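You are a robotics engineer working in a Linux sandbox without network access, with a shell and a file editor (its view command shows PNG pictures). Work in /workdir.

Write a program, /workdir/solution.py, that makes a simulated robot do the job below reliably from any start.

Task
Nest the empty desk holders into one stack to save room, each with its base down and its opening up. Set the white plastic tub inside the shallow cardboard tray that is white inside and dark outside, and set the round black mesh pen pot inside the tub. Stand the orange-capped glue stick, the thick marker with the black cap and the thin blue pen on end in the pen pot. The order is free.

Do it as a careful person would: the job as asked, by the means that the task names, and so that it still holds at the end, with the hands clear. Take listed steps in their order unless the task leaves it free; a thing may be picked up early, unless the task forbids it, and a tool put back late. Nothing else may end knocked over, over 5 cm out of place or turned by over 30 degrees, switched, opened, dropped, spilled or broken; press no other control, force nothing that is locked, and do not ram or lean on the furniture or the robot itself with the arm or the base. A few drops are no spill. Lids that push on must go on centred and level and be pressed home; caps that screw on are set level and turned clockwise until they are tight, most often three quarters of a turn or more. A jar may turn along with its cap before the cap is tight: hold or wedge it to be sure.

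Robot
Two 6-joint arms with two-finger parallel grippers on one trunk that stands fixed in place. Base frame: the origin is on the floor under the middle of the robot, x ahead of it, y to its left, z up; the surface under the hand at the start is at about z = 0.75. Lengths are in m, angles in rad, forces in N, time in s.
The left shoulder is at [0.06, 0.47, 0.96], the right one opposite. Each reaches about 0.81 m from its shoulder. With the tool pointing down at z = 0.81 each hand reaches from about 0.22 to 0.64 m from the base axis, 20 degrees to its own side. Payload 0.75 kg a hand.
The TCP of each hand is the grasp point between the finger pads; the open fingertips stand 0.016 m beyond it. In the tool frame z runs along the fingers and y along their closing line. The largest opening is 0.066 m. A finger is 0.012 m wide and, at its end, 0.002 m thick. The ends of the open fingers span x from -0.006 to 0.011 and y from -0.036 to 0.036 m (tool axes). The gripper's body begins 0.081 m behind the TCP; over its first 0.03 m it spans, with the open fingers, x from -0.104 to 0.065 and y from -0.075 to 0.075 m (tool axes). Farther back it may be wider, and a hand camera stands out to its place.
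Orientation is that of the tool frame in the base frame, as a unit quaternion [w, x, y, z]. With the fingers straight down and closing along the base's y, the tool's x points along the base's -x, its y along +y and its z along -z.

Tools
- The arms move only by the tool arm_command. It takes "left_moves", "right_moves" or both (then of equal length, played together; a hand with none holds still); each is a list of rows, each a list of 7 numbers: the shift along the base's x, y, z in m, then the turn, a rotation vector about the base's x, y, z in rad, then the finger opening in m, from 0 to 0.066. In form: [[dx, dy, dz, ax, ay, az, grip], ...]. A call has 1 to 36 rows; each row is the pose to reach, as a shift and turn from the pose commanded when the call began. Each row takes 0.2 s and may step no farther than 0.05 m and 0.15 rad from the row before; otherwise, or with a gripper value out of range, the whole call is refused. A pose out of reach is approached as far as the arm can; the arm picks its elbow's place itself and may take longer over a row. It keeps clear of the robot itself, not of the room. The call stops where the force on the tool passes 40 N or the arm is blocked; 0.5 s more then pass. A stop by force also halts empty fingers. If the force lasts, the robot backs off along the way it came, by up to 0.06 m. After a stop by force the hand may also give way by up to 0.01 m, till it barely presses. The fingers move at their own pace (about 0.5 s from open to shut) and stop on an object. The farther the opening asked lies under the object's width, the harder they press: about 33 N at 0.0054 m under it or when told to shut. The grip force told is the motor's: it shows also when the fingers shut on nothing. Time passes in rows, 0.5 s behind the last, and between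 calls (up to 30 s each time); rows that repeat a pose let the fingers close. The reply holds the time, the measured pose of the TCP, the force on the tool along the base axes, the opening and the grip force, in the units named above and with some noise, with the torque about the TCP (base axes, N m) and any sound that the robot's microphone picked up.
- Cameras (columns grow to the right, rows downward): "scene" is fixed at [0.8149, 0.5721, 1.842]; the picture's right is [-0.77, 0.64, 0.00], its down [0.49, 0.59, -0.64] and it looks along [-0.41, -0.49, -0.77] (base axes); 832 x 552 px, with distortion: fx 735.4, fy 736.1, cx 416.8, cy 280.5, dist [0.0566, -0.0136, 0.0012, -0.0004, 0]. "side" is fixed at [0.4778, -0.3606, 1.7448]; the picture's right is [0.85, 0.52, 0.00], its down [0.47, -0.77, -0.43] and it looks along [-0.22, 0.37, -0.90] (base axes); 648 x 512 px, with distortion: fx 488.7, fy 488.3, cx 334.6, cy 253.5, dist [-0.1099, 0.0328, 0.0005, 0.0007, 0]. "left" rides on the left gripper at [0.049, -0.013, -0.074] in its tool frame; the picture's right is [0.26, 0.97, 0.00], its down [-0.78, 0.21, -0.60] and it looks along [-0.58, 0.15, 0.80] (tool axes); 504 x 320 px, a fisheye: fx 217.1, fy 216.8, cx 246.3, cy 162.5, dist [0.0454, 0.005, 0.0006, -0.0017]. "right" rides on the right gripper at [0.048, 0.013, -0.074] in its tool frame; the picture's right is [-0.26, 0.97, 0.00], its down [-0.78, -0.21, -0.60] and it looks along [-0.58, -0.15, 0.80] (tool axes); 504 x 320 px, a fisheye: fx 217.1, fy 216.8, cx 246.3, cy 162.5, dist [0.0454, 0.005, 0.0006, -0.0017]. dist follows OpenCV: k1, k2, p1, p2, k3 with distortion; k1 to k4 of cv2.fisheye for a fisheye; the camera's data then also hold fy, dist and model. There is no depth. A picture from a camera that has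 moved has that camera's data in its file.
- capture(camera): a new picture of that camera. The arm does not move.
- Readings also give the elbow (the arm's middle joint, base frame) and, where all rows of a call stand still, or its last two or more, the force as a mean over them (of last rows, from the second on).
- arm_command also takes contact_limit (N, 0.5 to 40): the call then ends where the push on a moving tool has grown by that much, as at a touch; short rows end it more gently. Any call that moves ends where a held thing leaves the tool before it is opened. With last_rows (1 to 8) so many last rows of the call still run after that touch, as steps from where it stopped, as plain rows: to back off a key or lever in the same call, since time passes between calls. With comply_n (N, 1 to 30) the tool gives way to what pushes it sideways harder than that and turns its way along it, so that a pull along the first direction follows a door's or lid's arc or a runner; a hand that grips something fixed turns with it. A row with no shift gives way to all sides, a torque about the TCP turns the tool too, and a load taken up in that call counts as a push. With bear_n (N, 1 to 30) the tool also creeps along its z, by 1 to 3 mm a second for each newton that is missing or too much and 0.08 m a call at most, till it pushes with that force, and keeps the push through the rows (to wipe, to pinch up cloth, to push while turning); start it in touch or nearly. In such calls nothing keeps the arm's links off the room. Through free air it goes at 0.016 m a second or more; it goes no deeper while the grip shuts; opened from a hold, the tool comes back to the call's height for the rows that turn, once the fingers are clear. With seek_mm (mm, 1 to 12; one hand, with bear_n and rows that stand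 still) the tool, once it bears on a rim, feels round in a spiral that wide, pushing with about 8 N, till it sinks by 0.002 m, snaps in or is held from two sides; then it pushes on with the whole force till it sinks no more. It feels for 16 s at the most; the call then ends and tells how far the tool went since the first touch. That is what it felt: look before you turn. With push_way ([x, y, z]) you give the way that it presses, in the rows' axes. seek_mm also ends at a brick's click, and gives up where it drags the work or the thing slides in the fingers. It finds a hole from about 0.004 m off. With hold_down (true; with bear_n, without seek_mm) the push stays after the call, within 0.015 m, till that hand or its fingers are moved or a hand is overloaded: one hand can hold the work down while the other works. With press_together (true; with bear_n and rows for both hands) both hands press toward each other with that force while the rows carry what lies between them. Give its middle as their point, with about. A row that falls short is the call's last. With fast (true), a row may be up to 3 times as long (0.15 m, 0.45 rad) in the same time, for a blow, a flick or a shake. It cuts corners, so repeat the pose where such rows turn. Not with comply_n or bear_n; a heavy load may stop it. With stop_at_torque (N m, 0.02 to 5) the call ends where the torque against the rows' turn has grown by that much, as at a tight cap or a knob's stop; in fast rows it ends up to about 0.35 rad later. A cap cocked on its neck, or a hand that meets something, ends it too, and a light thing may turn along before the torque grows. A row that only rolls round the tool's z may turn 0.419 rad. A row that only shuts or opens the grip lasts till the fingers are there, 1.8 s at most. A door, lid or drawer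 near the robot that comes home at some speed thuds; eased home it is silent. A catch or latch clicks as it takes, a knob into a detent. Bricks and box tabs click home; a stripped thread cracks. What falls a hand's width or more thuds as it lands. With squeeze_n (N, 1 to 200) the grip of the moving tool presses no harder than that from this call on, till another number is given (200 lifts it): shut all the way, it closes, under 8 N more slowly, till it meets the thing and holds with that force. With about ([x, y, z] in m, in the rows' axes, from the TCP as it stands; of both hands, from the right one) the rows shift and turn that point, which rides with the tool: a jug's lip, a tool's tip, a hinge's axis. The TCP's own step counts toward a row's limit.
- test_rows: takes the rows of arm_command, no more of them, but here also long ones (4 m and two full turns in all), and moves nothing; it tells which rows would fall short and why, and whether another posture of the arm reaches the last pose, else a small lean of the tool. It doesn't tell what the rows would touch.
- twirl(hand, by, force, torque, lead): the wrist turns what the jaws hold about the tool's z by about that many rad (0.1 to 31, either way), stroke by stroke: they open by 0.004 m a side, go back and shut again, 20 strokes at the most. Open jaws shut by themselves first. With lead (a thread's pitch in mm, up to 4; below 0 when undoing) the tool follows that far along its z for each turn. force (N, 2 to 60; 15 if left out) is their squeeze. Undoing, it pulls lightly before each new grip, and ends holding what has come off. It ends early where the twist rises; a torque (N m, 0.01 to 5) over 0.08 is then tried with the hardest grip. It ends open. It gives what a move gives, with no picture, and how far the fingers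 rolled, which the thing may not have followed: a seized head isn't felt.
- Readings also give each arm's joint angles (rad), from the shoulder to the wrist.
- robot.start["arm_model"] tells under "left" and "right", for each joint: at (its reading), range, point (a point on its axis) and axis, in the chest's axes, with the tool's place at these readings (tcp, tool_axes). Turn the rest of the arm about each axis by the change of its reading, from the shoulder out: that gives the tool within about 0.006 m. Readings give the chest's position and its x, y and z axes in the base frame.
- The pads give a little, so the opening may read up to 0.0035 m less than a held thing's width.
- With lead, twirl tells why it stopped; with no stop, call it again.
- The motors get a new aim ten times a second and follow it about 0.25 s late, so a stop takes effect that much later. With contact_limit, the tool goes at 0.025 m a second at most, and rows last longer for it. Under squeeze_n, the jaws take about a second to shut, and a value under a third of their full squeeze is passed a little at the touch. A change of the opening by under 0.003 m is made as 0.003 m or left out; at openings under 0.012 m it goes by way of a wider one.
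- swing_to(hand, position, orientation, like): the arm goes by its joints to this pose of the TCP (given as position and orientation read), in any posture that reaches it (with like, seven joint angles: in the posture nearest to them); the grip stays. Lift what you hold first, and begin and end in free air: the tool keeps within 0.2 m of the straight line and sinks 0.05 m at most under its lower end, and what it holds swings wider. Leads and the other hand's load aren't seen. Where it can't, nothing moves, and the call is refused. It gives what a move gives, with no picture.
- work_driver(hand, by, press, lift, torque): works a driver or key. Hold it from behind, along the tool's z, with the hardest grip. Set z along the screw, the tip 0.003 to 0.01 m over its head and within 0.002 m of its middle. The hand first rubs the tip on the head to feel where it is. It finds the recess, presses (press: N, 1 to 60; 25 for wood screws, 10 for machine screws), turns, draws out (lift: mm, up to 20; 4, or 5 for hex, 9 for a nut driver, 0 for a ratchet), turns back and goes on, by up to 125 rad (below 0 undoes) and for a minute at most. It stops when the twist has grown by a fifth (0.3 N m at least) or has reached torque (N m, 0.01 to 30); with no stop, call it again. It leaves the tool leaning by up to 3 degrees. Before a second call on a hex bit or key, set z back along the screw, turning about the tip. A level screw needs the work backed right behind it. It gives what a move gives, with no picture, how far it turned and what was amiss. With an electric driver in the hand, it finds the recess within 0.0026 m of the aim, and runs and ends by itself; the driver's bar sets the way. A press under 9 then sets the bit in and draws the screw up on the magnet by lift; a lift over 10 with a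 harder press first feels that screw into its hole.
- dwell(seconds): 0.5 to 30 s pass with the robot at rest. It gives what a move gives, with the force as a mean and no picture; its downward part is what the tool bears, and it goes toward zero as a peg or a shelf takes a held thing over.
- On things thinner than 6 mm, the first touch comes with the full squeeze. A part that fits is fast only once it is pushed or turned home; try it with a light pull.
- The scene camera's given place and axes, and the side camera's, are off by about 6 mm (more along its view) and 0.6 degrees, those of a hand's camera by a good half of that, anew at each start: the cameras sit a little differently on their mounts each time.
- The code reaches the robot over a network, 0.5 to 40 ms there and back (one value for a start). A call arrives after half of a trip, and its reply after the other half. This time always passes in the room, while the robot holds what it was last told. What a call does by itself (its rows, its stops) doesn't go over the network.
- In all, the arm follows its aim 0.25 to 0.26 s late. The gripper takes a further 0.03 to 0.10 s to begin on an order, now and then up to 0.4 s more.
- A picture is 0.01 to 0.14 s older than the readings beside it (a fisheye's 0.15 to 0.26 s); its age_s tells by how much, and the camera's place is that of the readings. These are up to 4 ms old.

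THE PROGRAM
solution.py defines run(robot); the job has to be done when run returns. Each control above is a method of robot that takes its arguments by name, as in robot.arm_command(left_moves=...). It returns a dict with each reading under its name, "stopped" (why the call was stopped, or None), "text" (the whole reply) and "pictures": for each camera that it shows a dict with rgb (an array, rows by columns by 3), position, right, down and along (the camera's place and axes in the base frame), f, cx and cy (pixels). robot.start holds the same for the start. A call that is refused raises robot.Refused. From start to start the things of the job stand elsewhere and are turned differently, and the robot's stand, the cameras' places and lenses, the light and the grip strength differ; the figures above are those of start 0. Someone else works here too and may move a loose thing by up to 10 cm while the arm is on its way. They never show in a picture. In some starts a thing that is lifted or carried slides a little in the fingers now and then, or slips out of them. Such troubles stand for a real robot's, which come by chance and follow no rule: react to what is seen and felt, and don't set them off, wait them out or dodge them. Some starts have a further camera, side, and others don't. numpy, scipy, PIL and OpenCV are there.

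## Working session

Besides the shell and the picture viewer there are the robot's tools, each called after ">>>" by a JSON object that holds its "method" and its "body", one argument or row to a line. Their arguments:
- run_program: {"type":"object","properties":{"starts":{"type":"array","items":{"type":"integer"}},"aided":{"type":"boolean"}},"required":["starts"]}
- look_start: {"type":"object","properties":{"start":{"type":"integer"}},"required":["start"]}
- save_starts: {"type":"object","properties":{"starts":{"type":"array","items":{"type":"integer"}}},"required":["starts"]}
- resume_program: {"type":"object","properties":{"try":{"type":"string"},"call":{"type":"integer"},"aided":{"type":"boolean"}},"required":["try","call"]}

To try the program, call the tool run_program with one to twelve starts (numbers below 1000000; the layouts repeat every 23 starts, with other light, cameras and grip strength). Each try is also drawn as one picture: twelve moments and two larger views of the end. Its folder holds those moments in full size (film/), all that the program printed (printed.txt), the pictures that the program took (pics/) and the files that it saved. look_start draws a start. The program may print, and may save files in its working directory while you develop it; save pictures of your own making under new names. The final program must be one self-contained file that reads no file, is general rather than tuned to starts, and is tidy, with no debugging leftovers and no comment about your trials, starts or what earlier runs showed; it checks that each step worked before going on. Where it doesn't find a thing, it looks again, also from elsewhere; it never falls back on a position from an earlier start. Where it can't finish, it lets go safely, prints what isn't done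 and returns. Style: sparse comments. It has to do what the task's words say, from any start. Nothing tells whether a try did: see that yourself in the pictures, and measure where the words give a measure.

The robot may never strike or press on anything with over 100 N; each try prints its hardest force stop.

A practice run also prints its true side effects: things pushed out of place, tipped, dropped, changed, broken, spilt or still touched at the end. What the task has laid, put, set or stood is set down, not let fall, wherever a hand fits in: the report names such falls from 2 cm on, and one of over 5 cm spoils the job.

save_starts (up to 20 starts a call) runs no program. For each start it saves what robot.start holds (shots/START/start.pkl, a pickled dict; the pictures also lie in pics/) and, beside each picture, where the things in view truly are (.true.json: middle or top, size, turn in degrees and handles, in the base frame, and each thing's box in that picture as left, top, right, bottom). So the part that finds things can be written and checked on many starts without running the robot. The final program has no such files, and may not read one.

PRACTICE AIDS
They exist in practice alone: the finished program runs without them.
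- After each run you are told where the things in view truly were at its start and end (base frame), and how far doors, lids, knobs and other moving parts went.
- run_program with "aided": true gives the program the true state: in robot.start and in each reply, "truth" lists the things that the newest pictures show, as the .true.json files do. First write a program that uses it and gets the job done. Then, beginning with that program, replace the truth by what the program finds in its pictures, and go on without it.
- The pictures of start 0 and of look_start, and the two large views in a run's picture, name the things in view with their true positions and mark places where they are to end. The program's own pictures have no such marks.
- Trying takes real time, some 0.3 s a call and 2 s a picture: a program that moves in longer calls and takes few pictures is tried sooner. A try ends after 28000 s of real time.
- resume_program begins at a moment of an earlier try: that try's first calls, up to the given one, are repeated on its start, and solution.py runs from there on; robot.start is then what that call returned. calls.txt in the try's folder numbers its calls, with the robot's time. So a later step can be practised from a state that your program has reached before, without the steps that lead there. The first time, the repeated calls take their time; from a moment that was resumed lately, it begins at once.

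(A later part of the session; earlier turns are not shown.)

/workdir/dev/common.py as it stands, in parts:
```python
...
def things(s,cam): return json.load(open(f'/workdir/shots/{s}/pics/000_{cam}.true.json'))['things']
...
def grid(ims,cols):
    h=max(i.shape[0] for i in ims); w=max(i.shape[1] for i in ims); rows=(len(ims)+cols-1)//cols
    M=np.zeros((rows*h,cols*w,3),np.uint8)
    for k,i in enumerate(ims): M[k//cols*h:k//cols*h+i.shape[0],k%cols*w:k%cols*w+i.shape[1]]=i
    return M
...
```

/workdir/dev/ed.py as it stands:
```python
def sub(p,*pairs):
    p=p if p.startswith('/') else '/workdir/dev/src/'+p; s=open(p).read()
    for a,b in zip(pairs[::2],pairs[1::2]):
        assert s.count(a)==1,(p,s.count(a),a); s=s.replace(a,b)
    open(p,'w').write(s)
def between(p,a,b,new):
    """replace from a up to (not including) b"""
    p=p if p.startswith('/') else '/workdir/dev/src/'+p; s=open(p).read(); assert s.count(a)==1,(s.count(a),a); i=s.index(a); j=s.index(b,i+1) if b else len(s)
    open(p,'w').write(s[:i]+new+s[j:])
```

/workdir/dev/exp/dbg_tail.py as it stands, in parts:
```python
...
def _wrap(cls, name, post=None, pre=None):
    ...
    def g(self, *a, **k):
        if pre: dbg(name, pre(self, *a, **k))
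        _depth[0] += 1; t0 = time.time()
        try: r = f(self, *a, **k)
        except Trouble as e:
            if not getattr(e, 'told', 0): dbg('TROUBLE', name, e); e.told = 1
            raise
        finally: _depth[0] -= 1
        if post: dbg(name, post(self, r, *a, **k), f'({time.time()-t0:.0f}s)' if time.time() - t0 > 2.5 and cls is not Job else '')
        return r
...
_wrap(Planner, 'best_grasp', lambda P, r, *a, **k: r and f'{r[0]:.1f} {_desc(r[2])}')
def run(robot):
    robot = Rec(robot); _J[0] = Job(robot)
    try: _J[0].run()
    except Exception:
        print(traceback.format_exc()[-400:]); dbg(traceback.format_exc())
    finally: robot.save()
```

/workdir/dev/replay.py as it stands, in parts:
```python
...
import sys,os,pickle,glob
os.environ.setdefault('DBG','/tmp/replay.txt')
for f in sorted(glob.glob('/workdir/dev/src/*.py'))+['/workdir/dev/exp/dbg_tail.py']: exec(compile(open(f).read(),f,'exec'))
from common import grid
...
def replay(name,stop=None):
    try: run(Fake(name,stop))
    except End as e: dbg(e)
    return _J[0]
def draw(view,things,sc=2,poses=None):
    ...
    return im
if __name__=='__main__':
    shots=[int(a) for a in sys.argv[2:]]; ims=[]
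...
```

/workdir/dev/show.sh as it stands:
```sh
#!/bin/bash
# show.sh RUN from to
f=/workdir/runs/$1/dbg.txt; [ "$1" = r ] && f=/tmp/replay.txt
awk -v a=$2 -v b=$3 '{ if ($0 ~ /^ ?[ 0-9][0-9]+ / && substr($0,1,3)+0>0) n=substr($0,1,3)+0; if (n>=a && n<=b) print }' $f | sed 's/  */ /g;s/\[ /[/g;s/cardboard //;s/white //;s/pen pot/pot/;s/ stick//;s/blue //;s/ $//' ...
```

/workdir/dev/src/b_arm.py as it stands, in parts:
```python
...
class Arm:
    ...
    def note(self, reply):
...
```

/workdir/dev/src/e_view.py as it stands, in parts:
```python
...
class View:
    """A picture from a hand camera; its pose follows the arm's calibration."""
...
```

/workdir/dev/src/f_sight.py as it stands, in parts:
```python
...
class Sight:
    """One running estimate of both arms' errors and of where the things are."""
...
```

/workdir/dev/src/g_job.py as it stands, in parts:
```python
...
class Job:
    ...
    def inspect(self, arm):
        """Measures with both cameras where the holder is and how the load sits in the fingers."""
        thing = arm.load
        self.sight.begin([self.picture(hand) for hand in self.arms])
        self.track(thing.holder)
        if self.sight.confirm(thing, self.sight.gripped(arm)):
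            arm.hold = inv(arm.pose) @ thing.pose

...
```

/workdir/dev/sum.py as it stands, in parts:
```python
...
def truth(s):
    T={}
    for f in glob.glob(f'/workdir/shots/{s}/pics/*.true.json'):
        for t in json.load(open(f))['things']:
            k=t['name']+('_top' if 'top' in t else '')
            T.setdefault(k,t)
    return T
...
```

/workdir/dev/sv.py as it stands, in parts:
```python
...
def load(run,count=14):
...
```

>>> {"method": "run_program", "body": {
  "starts": [70,71,72,73],
  "aided": true
}}

```text
start 70: the program ran to its end; ended at 621 s after 310 calls; force stops 1, the hardest at 40 N; side effects: pen pot is still touched; picture: runs/011_start70/film.png
truly, at the start (base frame, m): white tub middle [0.313, -0.397, 0.8], turned -2.0 degrees; cardboard tray top [0.417, -0.127, 0.751], turned -97.0 degrees; pen pot middle [0.285, 0.212, 0.799], turned -111.0 degrees; white tub top [0.313, -0.397, 0.753], turned -2.0 degrees; glue stick middle [0.502, 0.137, 0.798], turned 147.0 degrees; pen pot top [0.285, 0.212, 0.754], turned -111.0 degrees; marker pen middle [0.566, 0.05, 0.759], turned 0.0 degrees; pen middle [0.445, 0.202, 0.755], turned 172.0 degrees; rubber stamp middle [0.499, 0.266, 0.789], turned -107.0 degrees; loose job slip middle [0.322, 0.344, 0.751], its own corners [[0.294, 0.402, 0.75], [0.278, 0.298, 0.75], [0.351, 0.287, 0.75], [0.367, 0.391, 0.75]], 100% lying open; ink pad middle [0.483, 0.377, 0.757], turned -95.0 degrees; slip pad middle [0.607, 0.152, 0.754], turned -92.0 degrees; cardboard tray middle [0.409, -0.124, 0.773], turned -97.0 degrees; ink pad lid middle [0.556, 0.371, 0.755], turned to 178.0 degrees (shut 0.0, open 178.0); loose order slip middle [0.628, 0.292, 0.75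], its own corners [[0.597, 0.348, 0.75], [0.586, 0.244, 0.75], [0.66, 0.236, 0.75], [0.671, 0.341, 0.75]], 100% lying open
truly, at the end (base frame, m): white tub middle [0.371, -0.114, 0.802], turned -7.0 degrees; cardboard tray top [0.417, -0.127, 0.751], turned -97.0 degrees; pen pot middle [0.266, 0.18, 0.841], turned -134.0 degrees; white tub top [0.371, -0.114, 0.755], turned -7.0 degrees; glue stick middle [0.272, 0.166, 0.844], turned 106.0 degrees; pen pot top [0.265, 0.183, 0.796], turned -134.0 degrees; marker pen middle [0.286, 0.181, 0.861], turned 131.0 degrees; pen middle [0.445, 0.202, 0.755], turned 172.0 degrees; loose job slip middle [0.322, 0.344, 0.751], its own corners [[0.294, 0.402, 0.75], [0.278, 0.298, 0.75], [0.351, 0.287, 0.75], [0.367, 0.391, 0.75]], 100% lying open; rubber stamp middle [0.499, 0.266, 0.789], turned -107.0 degrees; cardboard tray middle [0.409, -0.124, 0.773], turned -97.0 degrees; ink pad middle [0.483, 0.377, 0.757], turned -95.0 degrees; ink pad lid middle [0.556, 0.371, 0.755], turned to 178.0 degrees (shut 0.0, open 178.0); slip pad middle [0.607, 0.152, 0.754], turned -92.0 degrees; loose order slip middle [0.628, 0.292, 0.75], its own corners [[0.597, 0.348, 0.75], [0.586, 0.244, 0.75], [0.66, 0.236, 0.75], [0.671, 0.341, 0.75]], 100% lying open
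truly, parts that move: ink pad lid turns from 0 (shut) to 178 (open) degrees: 178 at the start, 178 to 178 on the way, 178 at the end; stapler arm turns from 0 (shut) to 5 (open) degrees: -0 at the start, -0 to -0 on the way, -0 at the end; staple magazine slides from 0 (shut) to 60 (open) mm: 0 at the start, 0 to 0 on the way, 0 at the end; staple carrier turns from 0 (shut) to 10 (open) degrees: -0 at the start, -0 to -0 on the way, -0 at the end; punch lever turns from 0 (shut) to 17 (open) degrees: -0 at the start, -0 to -0 on the way, -0 at the end; punch pins slides from 0 (shut) to 9 (open) mm: -0 at the start, -0 to -0 on the way, -0 at the end
Trying again: no way to set the pen pot into the white tub.
Trying again: no way to set the pen pot into the white tub.
Trying again: no way to set the pen pot into the white tub.
Trying again: no way to set the pen pot into the white tub.
Trying again: no way to set the pen pot into the white tub.
Trying again: the left arm was stopped.
Trying again: the fingers missed the blue pen.
Trying again: the fingers missed the blue pen.
Trying again: the fingers missed the blue pen.
Trying again: the fingers missed the blue pen.
Trying again: the fingers missed the blue pen.
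Trying again: the fingers missed the blue pen.
Trying again: no free way for the left arm.
Trying again: no free way for the left arm.
Trying again: no free way for the left arm.
Trying again: no free way for the left arm.
Trying again: no free way for the left arm.
Trying again: no free way for the left arm.
Stopping: no free way for the left arm.
Not done: the pen pot isn't seen in the white tub.
Not done: the glue stick isn't seen in the pen pot.
Not done: the marker isn't seen in the pen pot.
Not done: the blue pen isn't seen in the pen pot.

start 71: the program ran to its end; ended at 518 s after 285 calls; force stops 0; side effects: none; picture: runs/011_start71/film.png
truly, at the start (base frame, m): white tub middle [0.406, -0.205, 0.8], turned 9.0 degrees; cardboard tray top [0.47, 0.054, 0.751], turned -83.0 degrees; pen pot middle [0.272, 0.239, 0.799], turned -36.0 degrees; white tub top [0.406, -0.205, 0.753], turned 9.0 degrees; glue stick middle [0.496, 0.313, 0.798], turned 89.0 degrees; pen pot top [0.272, 0.239, 0.754], turned -36.0 degrees; marker pen middle [0.534, 0.25, 0.759], turned -154.0 degrees; pen middle [0.403, 0.365, 0.755], turned 27.0 degrees; cardboard tray middle [0.461, 0.055, 0.773], turned -83.0 degrees; rubber stamp middle [0.458, 0.455, 0.789], turned -93.0 degrees; loose job slip middle [0.266, 0.506, 0.751], its own corners [[0.225, 0.555, 0.75], [0.234, 0.451, 0.75], [0.307, 0.457, 0.75], [0.299, 0.561, 0.75]], 100% lying open; slip pad middle [0.589, 0.369, 0.754], turned -78.0 degrees; ink pad middle [0.416, 0.56, 0.757], turned -81.0 degrees; ink pad lid middle [0.489, 0.571, 0.755], turned to 178.0 degrees (shut 0.0, open 178.0); paper scrap middle [0.5, -0.368, 0.752], turned -174.0 degrees
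truly, at the end (base frame, m): white tub middle [0.423, 0.036, 0.802], turned 7.0 degrees; cardboard tray top [0.47, 0.053, 0.751], turned -83.0 degrees; pen pot middle [0.403, 0.028, 0.804], turned 13.0 degrees; white tub top [0.423, 0.036, 0.754], turned 7.0 degrees; glue stick middle [0.421, 0.019, 0.807], turned 56.0 degrees; pen pot top [0.403, 0.028, 0.759], turned 13.0 degrees; marker pen middle [0.385, 0.022, 0.826], turned -148.0 degrees; pen middle [0.415, 0.042, 0.819], turned 156.0 degrees; loose job slip middle [0.266, 0.506, 0.751], its own corners [[0.225, 0.555, 0.75], [0.234, 0.451, 0.75], [0.307, 0.457, 0.75], [0.299, 0.561, 0.75]], 100% lying open; ink pad middle [0.416, 0.56, 0.757], turned -81.0 degrees; rubber stamp middle [0.458, 0.455, 0.789], turned -93.0 degrees; ink pad lid middle [0.489, 0.571, 0.755], turned to 178.0 degrees (shut 0.0, open 178.0); paper scrap middle [0.486, -0.416, 0.752], turned 167.0 degrees; paper scrap middle [0.507, -0.429, 0.751], turned -124.0 degrees; paper scrap middle [0.509, -0.406, 0.753], turned -164.0 degrees; paper scrap middle [0.5, -0.368, 0.752], turned -174.0 degrees
truly, parts that move: ink pad lid turns from 0 (shut) to 178 (open) degrees: 178 at the start, 178 to 178 on the way, 178 at the end; staple magazine slides from 0 (shut) to 60 (open) mm: 0 at the start, 0 to 0 on the way, 0 at the end; stapler arm turns from 0 (shut) to 5 (open) degrees: -0 at the start, -0 to -0 on the way, -0 at the end; staple carrier turns from 0 (shut) to 10 (open) degrees: -0 at the start, -0 to -0 on the way, -0 at the end; punch lever turns from 0 (shut) to 17 (open) degrees: -0 at the start, -0 to -0 on the way, -0 at the end; punch pins slides from 0 (shut) to 9 (open) mm: -0 at the start, -0 to -0 on the way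, -0 at the end
Trying again: the glue stick didn't come to rest in the pen pot.
Trying again: the glue stick wasn't lined up.

start 72: the program ran to its end; ended at 664 s after 331 calls; force stops 1, the hardest at 40 N; side effects: none; picture: runs/011_start72/film.png
truly, at the start (base frame, m): white tub middle [0.357, -0.268, 0.8], turned 176.0 degrees; cardboard tray top [0.459, -0.001, 0.751], turned -90.0 degrees; pen pot middle [0.272, 0.334, 0.799], turned -174.0 degrees; white tub top [0.357, -0.268, 0.753], turned 176.0 degrees; glue stick middle [0.559, 0.173, 0.798], turned 4.0 degrees; pen pot top [0.272, 0.334, 0.754], turned -174.0 degrees; marker pen middle [0.524, 0.274, 0.759], turned 76.0 degrees; pen middle [0.404, 0.325, 0.755], turned -140.0 degrees; rubber stamp middle [0.497, 0.399, 0.789], turned -100.0 degrees; cardboard tray middle [0.451, 0.002, 0.773], turned -90.0 degrees; loose job slip middle [0.313, 0.451, 0.751], its own corners [[0.278, 0.505, 0.75], [0.274, 0.4, 0.75], [0.347, 0.397, 0.75], [0.352, 0.502, 0.75]], 100% lying open; ink pad middle [0.468, 0.508, 0.757], turned -88.0 degrees; slip pad middle [0.617, 0.298, 0.754], turned -85.0 degrees; ink pad lid middle [0.542, 0.51, 0.755], turned to 178.0 degrees (shut 0.0, open 178.0); loose order slip middle [0.623, 0.434, 0.75], its own corners [[0.585, 0.486, 0.75], [0.586, 0.381, 0.75], [0.66, 0.382, 0.75], [0.659, 0.487, 0.75]], 100% lying open
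truly, at the end (base frame, m): white tub middle [0.431, 0.005, 0.802], turned 179.0 degrees; cardboard tray top [0.459, -0.001, 0.751], turned -90.0 degrees; pen pot middle [0.391, 0.004, 0.804], turned -77.0 degrees; white tub top [0.431, 0.005, 0.754], turned 179.0 degrees; glue stick middle [0.409, -0.005, 0.807], turned 0.0 degrees; pen pot top [0.391, 0.004, 0.759], turned -77.0 degrees; marker pen middle [0.384, 0.017, 0.826], turned -112.0 degrees; pen middle [0.395, 0.009, 0.818], turned 74.0 degrees; loose job slip middle [0.313, 0.451, 0.751], its own corners [[0.278, 0.505, 0.75], [0.274, 0.4, 0.75], [0.347, 0.397, 0.75], [0.352, 0.502, 0.75]], 100% lying open; paper scrap middle [0.417, -0.491, 0.752], turned 160.0 degrees; paper scrap middle [0.437, -0.506, 0.751], turned -131.0 degrees; paper scrap middle [0.441, -0.484, 0.753], turned -171.0 degrees; ink pad middle [0.468, 0.508, 0.757], turned -88.0 degrees; paper scrap middle [0.438, -0.445, 0.752], turned 178.0 degrees; rubber stamp middle [0.497, 0.399, 0.789], turned -100.0 degrees; ink pad lid middle [0.542, 0.51, 0.755], turned to 178.0 degrees (shut 0.0, open 178.0)
truly, parts that move: ink pad lid turns from 0 (shut) to 178 (open) degrees: 178 at the start, 178 to 178 on the way, 178 at the end; stapler arm turns from 0 (shut) to 5 (open) degrees: -0 at the start, -0 to -0 on the way, -0 at the end; punch lever turns from 0 (shut) to 17 (open) degrees: -0 at the start, -0 to -0 on the way, -0 at the end; punch pins slides from 0 (shut) to 9 (open) mm: -0 at the start, -0 to -0 on the way, -0 at the end; staple carrier turns from 0 (shut) to 10 (open) degrees: -0 at the start, -0 to -0 on the way, -0 at the end; staple magazine slides from 0 (shut) to 60 (open) mm: 0 at the start, 0 to 0 on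 the way, 0 at the end
Trying again: the glue stick didn't come to rest in the pen pot.
Trying again: the left arm was stopped.
Not done: the blue pen isn't seen in the pen pot.

start 73: the program ran to its end; ended at 489 s after 256 calls; force stops 0; side effects: none; picture: runs/011_start73/film.png
truly, at the start (base frame, m): white tub middle [0.501, -0.282, 0.8], turned -176.0 degrees; cardboard tray top [0.439, -0.006, 0.751], turned -93.0 degrees; pen pot middle [0.251, 0.3, 0.799], turned -60.0 degrees; white tub top [0.501, -0.282, 0.753], turned -176.0 degrees; glue stick middle [0.392, 0.234, 0.798], turned -90.0 degrees; pen pot top [0.251, 0.3, 0.754], turned -60.0 degrees; marker pen middle [0.586, 0.169, 0.759], turned 163.0 degrees; pen middle [0.422, 0.359, 0.755], turned 78.0 degrees; rubber stamp middle [0.496, 0.391, 0.789], turned -103.0 degrees; cardboard tray middle [0.431, -0.003, 0.773], turned -93.0 degrees; ink pad middle [0.472, 0.501, 0.757], turned -91.0 degrees; loose job slip middle [0.315, 0.455, 0.751], its own corners [[0.282, 0.511, 0.75], [0.273, 0.406, 0.75], [0.347, 0.4, 0.75], [0.356, 0.504, 0.75]], 100% lying open; ink pad lid middle [0.547, 0.5, 0.755], turned to 178.0 degrees (shut 0.0, open 178.0); slip pad middle [0.611, 0.284, 0.754], turned -88.0 degrees; loose order slip middle [0.623, 0.423, 0.75], its own corners [[0.588, 0.477, 0.75], [0.584, 0.372, 0.75], [0.658, 0.369, 0.75], [0.662, 0.474, 0.75]], 100% lying open
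truly, at the end (base frame, m): white tub middle [0.429, -0.007, 0.802], turned 178.0 degrees; cardboard tray top [0.439, -0.006, 0.751], turned -93.0 degrees; pen pot middle [0.392, -0.008, 0.804], turned -106.0 degrees; white tub top [0.429, -0.007, 0.754], turned 178.0 degrees; glue stick middle [0.399, -0.024, 0.807], turned -93.0 degrees; pen pot top [0.392, -0.008, 0.759], turned -106.0 degrees; marker pen middle [0.383, 0.008, 0.826], turned -95.0 degrees; pen middle [0.396, -0.004, 0.817], turned -149.0 degrees; loose job slip middle [0.315, 0.455, 0.751], its own corners [[0.282, 0.511, 0.75], [0.273, 0.406, 0.75], [0.347, 0.4, 0.75], [0.356, 0.504, 0.75]], 100% lying open; paper scrap middle [0.373, -0.491, 0.752], turned 157.0 degrees; paper scrap middle [0.391, -0.507, 0.751], turned -133.0 degrees; paper scrap middle [0.397, -0.485, 0.753], turned -174.0 degrees; paper scrap middle [0.396, -0.446, 0.752], turned 176.0 degrees; ink pad middle [0.472, 0.501, 0.757], turned -91.0 degrees; rubber stamp middle [0.496, 0.391, 0.789], turned -103.0 degrees; stapler arm middle [0.554, -0.593, 0.79], turned to -0.0 degrees (shut 0.0, open 5.0)
truly, parts that move: ink pad lid turns from 0 (shut) to 178 (open) degrees: 178 at the start, 178 to 178 on the way, 178 at the end; stapler arm turns from 0 (shut) to 5 (open) degrees: -0 at the start, -0 to -0 on the way, -0 at the end; staple carrier turns from 0 (shut) to 10 (open) degrees: -0 at the start, -0 to -0 on the way, -0 at the end; staple magazine slides from 0 (shut) to 60 (open) mm: 0 at the start, 0 to 0 on the way, 0 at the end; punch lever turns from 0 (shut) to 17 (open) degrees: -0 at the start, -0 to -0 on the way, -0 at the end; punch pins slides from 0 (shut) to 9 (open) mm: -0 at the start, -0 to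 -0 on the way, -0 at the end
Trying again: the fingers missed the blue pen.
```

```bash
cd /workdir/dev && ./show.sh 011_start70 33 112 150
```

```text
 33 go r [308 -493 898] h88 t19 camhi e[0 0 -2] 0.3d w45.9
 34 track True tub @[312 -398 800] lean 0 sup 0.28/0.43 err [-1 -1 0] tilt 0
 34 best_grasp 2.1 [308 -476 841] h87 t19 camlow
 35 slide r [307 -488 876] h87 t19 camlow e[-1 0 0] 0.3d w45.9
 36 track True tub @[312 -398 800] lean 0 sup 0.28/0.41 err [-1 -1 0] tilt 0
 36 best_grasp 2.0 [309 -476 841] h87 t19 camlow
 37 slide r [308 -485 869] h87 t19 camlow e[0 1 1] 0.3d w45.9
 39 advance r [309 -476 841] h87 t19 camlow e[0 2 0] 0.3d w45.9 lag[-1, 0]
 41 slide r [308 -474 880] h88 t19 camhi e[0 -1 1] 0.5d w5.2
 42 go l [392 87 1049] h-92 t45 camlow e[-2 0 0] 0.2d w65.9
 43 go r [360 -200 926] h83 t19 camhi e[0 -2 -2] 0.3d w5.2
 45 track True tray @[410 -125 773] lean 0 sup 0.42/0.49 err [1 -1 0] tilt 0
 45 inspect True tub @[371 -123 886] lean 0 sup 0.95/0.97 err [2 0 0] tilt 0 hold [-1 62 62] [0.0, 0.33, -0.94]
 46 slide r [359 -198 910] h82 t19 camhi e[0 1 0] 0.1d w5.2
 48 track True tray @[410 -124 773] lean 0 sup 0.39/0.47 err [1 0 0] tilt 0
 48 inspect True tub @[370 -119 871] lean 0 sup 0.98/1.01 err [2 0 1] tilt 0 hold [-1 61 63] [0.0, 0.33, -0.94]
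 49 slide r [358 -196 909] h82 t19 camhi e[0 1 0] 0.3d w5.2
 53 advance r [358 -196 849] h82 t19 camhi e[-1 0 -1] 0.4d w5.2 lag[-2, -3, 2, -1]
 57 advance r [358 -196 817] h82 t19 camhi e[3 3 23] 1.6d w5.2 TOUCH lag[-2, 4, 10]
 59 track True tray @[411 -125 773] lean 0 sup 0.53/0.53 err [2 -1 0] tilt 0
 59 inspect True tub @[373 -115 802] lean 1 sup 0.97/1.08 err [2 0 -1] tilt 1 hold [1 61 63] [-0.02, 0.34, -0.94]
 63 track True tray @[410 -125 773] lean 0 sup 0.58/0.70 err [1 -1 0] tilt 0
 63 track True tub @[373 -115 802] lean 0 sup 1.21/1.39 err [2 -1 0] tilt 0
 63 fetch === pot
 63 best_grasp 3.6 [255 227 838] h-114 t24 camlow
 64 go l [256 227 898] h-114 t24 camlow e[1 0 2] 0.2d w45.9
 65 track True pot @[289 215 799] lean 0 sup 0.76/0.88 err [4 3 0] tilt 0
 65 best_grasp 3.9 [253 230 838] h-113 t24 camlow
 66 slide l [253 230 876] h-113 t24 camlow e[1 -1 1] 0.3d w45.9
 67 track True pot @[289 214 799] lean 0 sup 0.60/0.81 err [4 2 0] tilt 0
 67 best_grasp 3.7 [253 228 838] h-112 t24 camlow
 68 slide l [253 229 868] h-112 t24 camlow e[0 0 -1] 0.2d w45.9
 70 advance l [253 228 838] h-112 t24 camlow e[0 0 0] 0.4d w45.9 lag[0, 0]
 72 slide l [252 229 877] h-112 t24 camlow e[-2 2 -2] 0.7d w5.2
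 73 go r [421 -201 991] h128 t45 camlow e[0 0 0] 0.5d w65.9
 74 go l [294 -109 971] h-90 t24 camlow e[1 0 -2] 0.4d w4.8
 76 track True tub @[375 -115 802] lean 0 sup 0.85/0.99 err [4 -1 0] tilt 0
 76 inspect True pot @[333 -120 926] lean 13 sup 0.67/1.01 err [4 -10 -5] tilt 3 hold [8 38 44] [-0.2, 0.01, -0.98]
 76 TROUBLE deliver no way to set the pot into the tub
 76 TROUBLE deliver no way to set the pot into the tub
 77 go l [252 229 877] h-112 t24 camlow e[2 0 -2] 0.3d w4.1
 83 advance l [252 229 822] h-112 t24 camlow e[0 -3 17] 0.6d w4.4 TOUCH lag[0, -1, -1, 1, 9]
 85 find pot
 86 go r [300 -520 1080] h0 t0 camlow e[-2 2 0] 0.8d w65.9
 87 go l [294 186 1041] h25 t0 camhi e[3 3 -2] 0.3d w65.9
 89 go l [207 174 1030] h23 t15 camlow e[0 -3 0] 0.2d w65.9
 91 go l [181 281 1003] h-37 t30 camlow e[1 0 -3] 0.8d w65.9
 93 go l [308 321 1003] h-97 t30 camlow e[-3 -1 -1] 0.3d w65.9
 94 seek True pot @[286 207 799] lean 0 sup 2.82/4.00 err [3 2 0] tilt 0
 94 find pot @[286 207 799] lean 0 sup 2.82/4.00 err [3 2 0] tilt 0
 94 fetch === pot
 94 best_grasp 3.7 [250 222 838] h-112 t24 camlow
 95 go l [250 223 898] h-112 t24 camlow e[1 1 1] 0.2d w45.9
 96 track True pot @[286 208 799] lean 0 sup 0.72/0.83 err [3 3 0] tilt 0
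 96 best_grasp 3.7 [250 223 838] h-112 t24 camlow
 97 slide l [250 223 876] h-112 t24 camlow e[0 0 0] 0.3d w45.9
 98 track True pot @[286 208 799] lean 0 sup 0.62/0.79 err [3 3 0] tilt 0
 98 best_grasp 3.7 [250 223 838] h-113 t24 camlow
 99 slide l [250 223 868] h-113 t24 camlow e[1 0 1] 0.3d w45.9
101 advance l [250 223 838] h-113 t24 camlow e[1 0 0] 0.6d w45.9 lag[0, 0]
103 slide l [250 223 878] h-113 t24 camlow e[-4 3 -2] 0.4d w4.8
104 go r [422 -201 991] h128 t45 camlow e[1 -2 1] 0.3d w65.9
105 go l [296 -110 971] h-90 t24 camlow e[2 -1 -2] 0.7d w4.1
107 track True tub @[375 -115 802] lean 0 sup 0.89/1.01 err [4 -1 0] tilt 0
107 inspect True pot @[338 -119 934] lean 8 sup 0.62/0.87 err [5 -3 3] tilt 7 hold [7 41 35] [-0.26, -0.03, -0.96]
107 TROUBLE deliver no way to set the pot into the tub
107 TROUBLE deliver no way to set the pot into the tub
107 TROUBLE deliver no way to set the pot into the tub
108 STOP stopped in row 3 (left hand): the force on the tool passed its limit at 40 N (the readings are from after the stop); the commanded pose is no
108 TROUBLE go the left arm was stopped
109 go l [250 223 878] h-113 t24 camlow e[-2 -2 1] 0.2d w4.1
```

```bash
cd /workdir/dev && python3 replay.py 011_start70 75 76 106 107
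```

```text
Traceback (most recent call last):
  File "/workdir/dev/replay.py", line 39, in <module>
    ac=Arm.command
       ^^^^^^^^^^^
AttributeError: type object 'Arm' has no attribute 'command'
```

View /workdir/view/a.png

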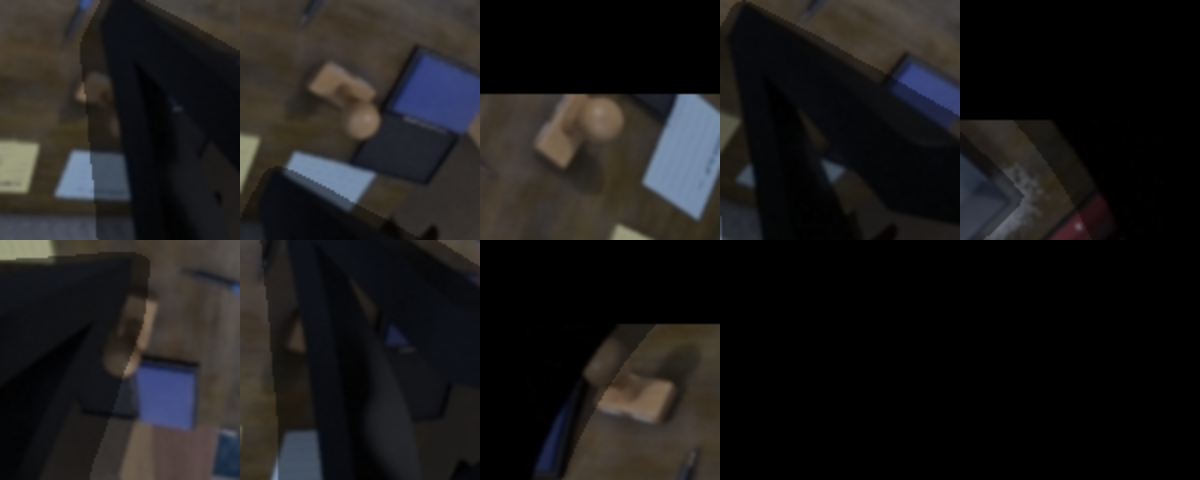

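```bash
cd /workdir/dev && python3 - <<'E'
from ed import *
sub('/workdir/dev/exp/dbg_tail.py',"def run(robot):","""_snaps = []; _pic = Job.picture; _begin = Sight.begin
def _picture(J, arm):
    v = _pic(J, arm); v.n = J.robot.n; return v
def _snap(S, views):
    if views and hasattr(views[0], 'n'):
        th = S.desk.things
        _snaps.append(dict(shots=[v.n for v in views], post=S.posterior.copy(), things=[(t.pose, t.sure) for t in th], clutter=S.desk.clutter,
                           arms=[(a.offset, a.mount, a.load and th.index(a.load), a.hold, a.opening) for a in S.arms]))
    _begin(S, views)
Job.picture = _picture; Sight.begin = _snap
def run(robot):""","    finally: robot.save()","    finally:\n        robot.save(); pickle.dump(_snaps, open(os.environ.get('SNAP', 'snaps.pkl'), 'wb'))")
s=open('/workdir/dev/replay.py').read(); s=s[:s.index("if __name__")]
s=s.replace("os.environ.setdefault('DBG','/tmp/replay.txt')","os.environ.setdefault('DBG','/tmp/replay.txt'); os.environ.setdefault('SNAP','/tmp/snaps.pkl')")
s+='''class Rb: n=0
@functools.lru_cache(2)
def logs(run): return [pickle.load(open(f'/workdir/runs/{run}/{f}.pkl','rb')) for f in('log','snaps')]
def at(run,n):
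    """The Job as it stood when the pictures around capture n were taken up."""
    L,S=logs(run); s=next(s for s in S if max(s['shots'])>=n); rb=Rb(); rb.start=L[0][2]; rb.truth={}; rb.n=max(s['shots']); J=_J[0]=Job(rb); views=[]
    for k in range(rb.n+1):
        for t in L[k][2].get('truth') or []:
            if 'top' not in t: rb.truth[t['name']]=dict(t,n=k)
    for a,(o,m,l,h,op) in zip(J.arms,s['arms']): a.offset,a.mount,a.hold,a.opening,a.load=o,m,h,op,l and J.desk.things[l]
    for k in s['shots']:
        for a in J.arms: a.note(L[k][2])
        c=L[k][1]['camera']; views.append(View(L[k][2]['pictures'][c],J.arms[c=='right'])); views[-1].n=k
    for t,(T,u) in zip(J.desk.things,s['things']): t.pose,t.sure=T,u
    J.desk.clutter=s['clutter']; J.sight.posterior=s['post'].copy(); _begin(J.sight,views); J.picture=lambda arm:next(v for v in views if v.arm is arm)
    return J
def sheet(J,sc=1.5): return [cv2.putText(draw(v,J.desk.things,sc),str(v.n),(5,25),0,.8,(0,255,255),2) for v in J.sight.views]
def save(ims,cols=None): cv2.imwrite('/workdir/view/a.png',grid(ims,cols or (2 if len(ims)<5 else 3)))
st=_st; JJ=_J
if __name__=='__main__':
    if len(sys.argv)==2: replay(sys.argv[1])
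    else:
        ims=[]
        for n in sys.argv[2:]:
            J=at(sys.argv[1],int(n)); arm=next((a for a in J.arms if a.load),None)
            if arm and len(J.sight.views)==2: J.inspect(arm)
            ims+=sheet(J)
        save(ims)
'''
open('/workdir/dev/replay.py','w').write(s)
E
(for r in 70 71; do DBG=/tmp/r$r.txt SNAP=/workdir/runs/011_start$r/snaps.pkl python3 replay.py 011_start$r; done) & (for r in 72 73; do DBG=/tmp/r$r.txt SNAP=/workdir/runs/011_start$r/snaps.pkl python3 replay.py 011_start$r; done) ; wait; tail -qn1 /tmp/r7?.txt | cut -c1-100; python3 replay.py 011_start70 76 107
```

```text
Trying again: no way to set the pen pot into the white tub.
Trying again: no way to set the pen pot into the white tub.
Trying again: no way to set the pen pot into the white tub.
Trying again: no way to set the pen pot into the white tub.
Trying again: no way to set the pen pot into the white tub.
Trying again: the left arm was stopped.
Trying again: the fingers missed the blue pen.
Trying again: the fingers missed the blue pen.
Trying again: the fingers missed the blue pen.
Trying again: the fingers missed the blue pen.
Trying again: the fingers missed the blue pen.
Trying again: the fingers missed the blue pen.
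Trying again: no free way for the left arm.
Trying again: no free way for the left arm.
Trying again: no free way for the left arm.
Trying again: no free way for the left arm.
Trying again: no free way for the left arm.
Trying again: no free way for the left arm.
Stopping: no free way for the left arm.
Not done: the pen pot isn't seen in the white tub.
Not done: the glue stick isn't seen in the pen pot.
Not done: the marker isn't seen in the pen pot.
Not done: the blue pen isn't seen in the pen pot.
Trying again: the glue stick didn't come to rest in the pen pot.
Trying again: the left arm was stopped.
Not done: the blue pen isn't seen in the pen pot.
Trying again: the glue stick didn't come to rest in the pen pot.
Trying again: the glue stick wasn't lined up.
Trying again: the fingers missed the blue pen.
310  TROUBLE go no free way for the left arm
285 go l [ 300  520 1080] h0 t0 camlow e[ 0 -2  1] 0.4d w66.0 
331 go l [ 300  520 1080] h0 t0 camlow e[-1 -2 -4] 0.3d w65.9 
256 go r [ 300 -520 1080] h0 t0 camlow e[0 1 3] 0.8d w66.0 
```

View /workdir/view/a.png

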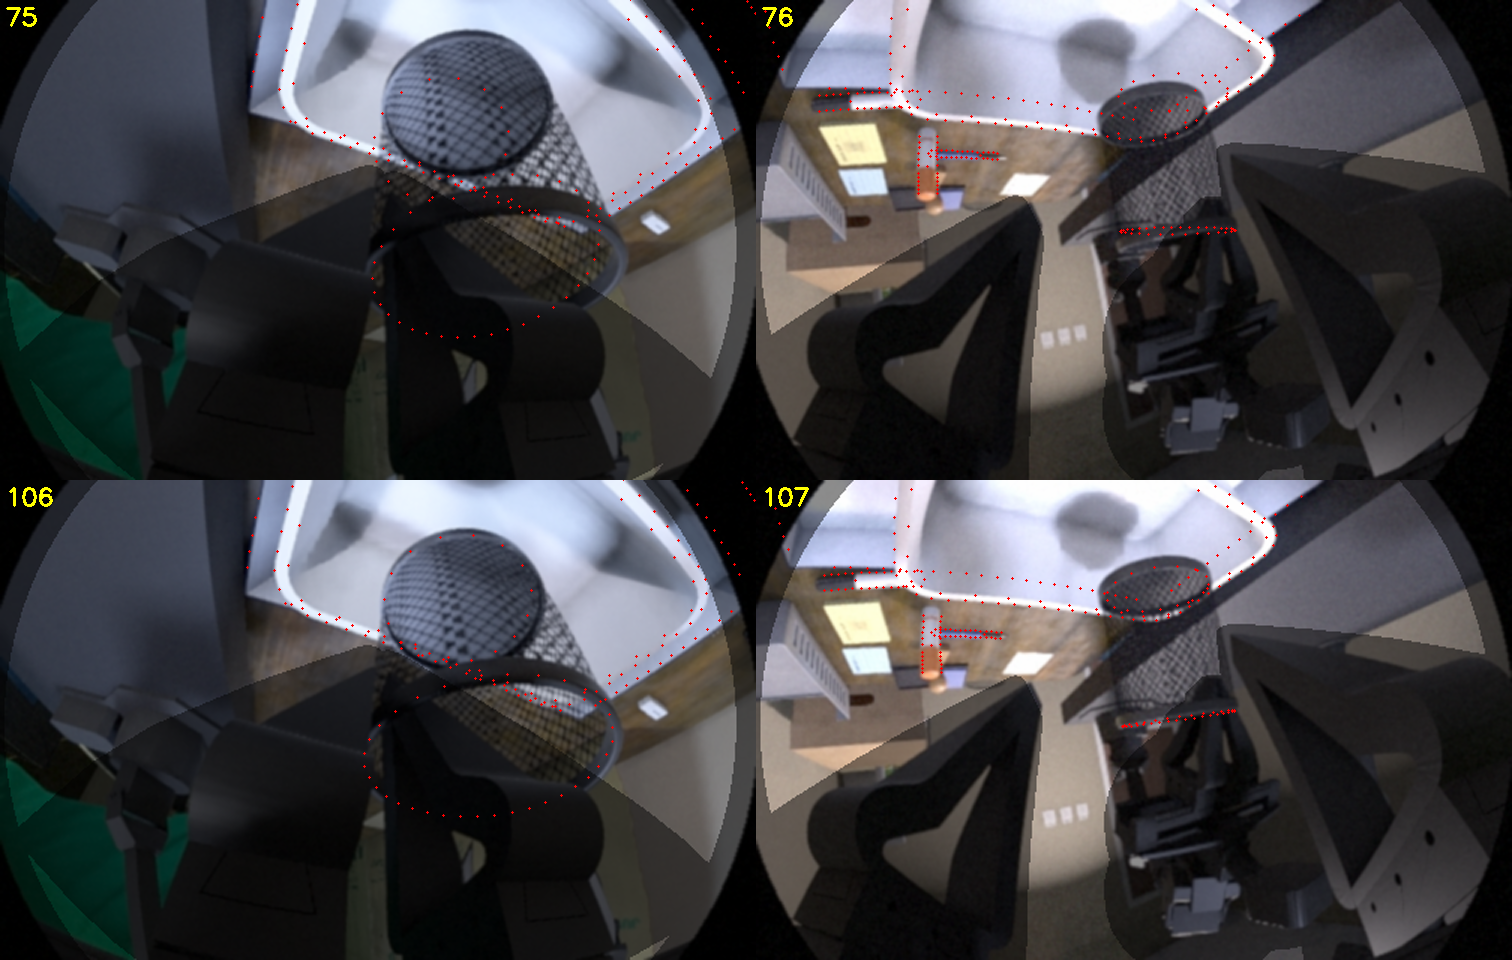

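```bash
cd /workdir/dev && ./show.sh 011_start71 88 215 150 | grep -v "best_grasp\|track True pot" | head -90
```

```text
 90 advance l [389 68 824] h-145 t9 camhi e[0 -4 18] 1.2d w3.0 TOUCH lag[-1, 4, 7]
 92 track True tub @[426 37 802] lean 0 sup 0.69/0.75 err [3 1 0] tilt 0
 92 inspect True pot @[407 28 805] lean 4 sup 0.99/1.27 err [5 -2 0] tilt 2 hold [-3 -40 39] [0.15, 0.03, -0.99]
 96 track True tub @[426 36 802] lean 0 sup 1.07/1.26 err [3 0 0] tilt 0
 96 fetch === glue
 97 go l [500 315 902] h-45 t24 camlow e[-2 -1 -2] 0.6d w56.1
 98 track True glue @[498 315 799] lean 0 sup 0.92/1.00 err [2 2 1] tilt 0
 99 slide l [498 314 880] h-45 t24 camlow e[0 0 1] 0.2d w56.1
100 track True glue @[497 314 799] lean 0 sup 0.93/1.00 err [1 1 1] tilt 0
101 slide l [497 314 872] h-45 t24 camlow e[1 -1 0] 0.1d w56.1
103 advance l [497 314 842] h-45 t24 camlow e[0 0 1] 0.2d w56.1 lag[-1, 1]
105 slide l [498 314 882] h-45 t24 camlow e[-1 0 0] 0.3d w23.4
106 go r [278 -21 1031] h10 t45 camlow e[0 -1 -3] 0.4d w66.0
107 go l [400 13 978] h-112 t24 camlow e[2 1 0] 0.4d w23.4
109 inspect True glue @[398 13 933] lean 2 sup 0.71/1.42 err [2 2 0] tilt 1 hold [16 -2 42] [-0.41, 0.03, -0.91]
110 slide l [401 19 962] h-112 t24 camlow e[-1 0 -2] 0.3d w23.4
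112 inspect True glue @[400 17 916] lean 3 sup 0.84/1.33 err [4 2 0] tilt 3 hold [17 -1 40] [-0.41, -0.03, -0.91]
113 slide l [401 17 959] h-112 t25 camlow e[1 0 1] 0.4d w23.4
119 advance l [401 17 859] h-112 t25 camlow e[0 0 0] 0.6d w23.1 lag[-2, -3, -2, -1, 1, 0]
123 advance l [401 17 827] h-112 t25 camlow e[1 -2 24] 1.6d w23.1 TOUCH lag[0, 5, 11]
125 inspect True glue @[396 -2 798] lean 31 sup 0.60/0.83 err [0 -15 -9] tilt 1 hold [7 0 56] [0.08, -0.07, -0.99]
126 slide l [401 17 959] h-112 t25 camlow e[0 2 -1] 0.4d w23.1
126 TROUBLE deliver the glue didn't come to rest in the pot
127 go r [438 -107 1031] h100 t45 camlow e[-1 2 0] 0.3d w66.0
129 go l [402 27 989] h-57 t6 camhi e[1 0 -4] 0.6d w23.1
131 inspect True glue @[403 14 946] lean 1 sup 1.05/1.42 err [4 4 3] tilt 23 hold [9 1 40] [0.05, -0.08, -1.0]
132 slide l [406 23 958] h-41 t5 camhi e[0 -1 -6] 1.0d w23.1
134 inspect True glue @[407 10 912] lean 9 sup 1.00/1.33 err [5 2 3] tilt 21 hold [10 0 41] [-0.11, -0.06, -0.99]
135 go r [451 -122 1061] h101 t45 camlow e[1 0 -2] 0.4d w66.0
136 go l [405 47 976] h56 t7 camlow e[0 0 -1] 0.3d w23.1
138 inspect True glue @[406 39 934] lean 3 sup 1.03/1.33 err [4 -1 4] tilt 12 hold [13 0 39] [-0.15, -0.05, -0.99]
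139 go r [396 -135 1061] h87 t45 camlow e[0 0 0] 0.4d w66.0
140 go l [400 32 975] h-52 t9 camlow e[-1 0 2] 0.3d w23.1
142 inspect True glue @[391 33 933] lean 5 sup 0.95/1.33 err [3 0 1] tilt 10 hold [13 -1 41] [-0.24, -0.03, -0.97]
143 go l [398 40 977] h-52 t14 camlow e[1 1 4] 0.5d w23.1
145 inspect True glue @[394 42 938] lean 5 sup 1.00/1.33 err [2 1 1] tilt 4 hold [14 -1 41] [-0.33, -0.03, -0.95]
145 TROUBLE deliver the glue wasn't lined up
146 go l [498 314 882] h-45 t24 camlow e[-2 0 -1] 0.5d w23.1
153 advance l [498 314 827] h-45 t24 camlow e[6 -3 15] 2.1d w23.1 TOUCH lag[1, 0, 1, 0, 6, 15]
155 find glue
156 go r [300 -520 1080] h0 t0 camlow e[0 3 0] 0.2d w66.0
157 go l [503 321 1041] h163 t0 camhi e[1 2 0] 0.6d w66.0
159 go l [397 231 1003] h40 t30 camlow e[0 -1 -1] 0.5d w66.0
161 go l [497 439 1003] h-80 t30 camlow e[0 1 -2] 0.6d w66.0
163 go l [387 364 1003] h-20 t30 camlow e[1 0 -1] 0.4d w66.0
164 seek True glue @[506 307 798] lean 0 sup 3.59/4.00 err [2 1 0] tilt 0
164 find glue @[506 307 798] lean 0 sup 3.59/4.00 err [2 1 0] tilt 0
164 fetch === glue
165 go l [506 307 902] h0 t24 camlow e[0 -1 3] 0.6d w56.1
166 track True glue @[506 306 799] lean 0 sup 0.79/1.00 err [2 0 1] tilt 0
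167 slide l [506 307 880] h0 t24 camlow e[-1 -1 1] 0.2d w56.1
168 track True glue @[506 306 799] lean 0 sup 0.88/1.00 err [2 0 1] tilt 0
169 slide l [506 307 872] h0 t24 camlow e[1 0 2] 0.3d w56.1
172 advance l [506 307 842] h0 t24 camlow e[1 0 2] 0.4d w56.1 lag[-1, 0, 2]
174 slide l [507 306 884] h0 t24 camlow e[-1 0 0] 0.2d w23.4
175 go r [454 -96 1031] h99 t45 camlow e[1 -2 -1] 0.6d w66.0
176 go l [422 26 979] h-22 t24 camlow e[1 1 0] 0.3d w23.1
178 inspect True glue @[423 27 932] lean 1 sup 1.27/1.50 err [4 0 0] tilt 0 hold [19 0 43] [-0.4, -0.01, -0.92]
179 slide l [421 22 965] h-22 t23 camlow e[1 -1 0] 0.3d w23.1
181 inspect True glue @[421 21 917] lean 1 sup 1.22/1.50 err [4 1 0] tilt 1 hold [20 0 44] [-0.41, -0.0, -0.91]
182 slide l [421 23 964] h-22 t24 camlow e[-1 0 0] 0.3d w23.1
188 advance l [421 23 864] h-22 t24 camlow e[1 0 -2] 0.2d w23.1 lag[3, 0, 1, 1, 0, -2]
192 advance l [421 23 832] h-22 t24 camlow e[3 -3 22] 1.6d w23.1 TOUCH lag[-1, 4, 10]
194 inspect True glue @[422 19 805] lean 3 sup 0.78/0.83 err [1 0 -2] tilt 0 hold [22 -1 43] [-0.48, 0.0, -0.88]
198 track True glue @[423 19 806] lean 2 sup 1.21/1.25 err [2 0 -1] tilt 0
198 fetch === marker
199 go l [481 248 832] h-12 t27 camlow e[1 -1 2] 0.4d w39.3
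200 track True marker @[541 250 758] lean 90 sup 1.00/1.00 err [7 0 -1] tilt 0
201 slide l [485 241 811] h-12 t27 camlow e[-1 0 1] 0.3d w39.3
202 track True marker @[541 250 758] lean 90 sup 0.93/1.00 err [7 0 -1] tilt 0
203 slide l [487 239 804] h-12 t27 camlow e[0 1 1] 0.2d w39.3
205 advance l [490 233 783] h-12 t27 camlow e[1 -1 1] 0.4d w39.3 lag[2, 1]
210 advance l [494 225 756] h-12 t27 camlow e[6 -3 18] 2.4d w39.0 TOUCH lag[0, 0, 6, 11]
212 slide l [500 222 814] h-14 t30 camlow e[2 -2 8] 0.4d w16.5
213 go r [271 -10 1031] h11 t45 camlow e[1 -1 0] 0.5d w66.0
215 go l [390 41 1003] h-82 t67 camhi e[1 -2 -1] 1.0d w16.5
```

```bash
cd /workdir/dev && python3 replay.py 011_start71 125 131 134
```

```text
(no output)
```

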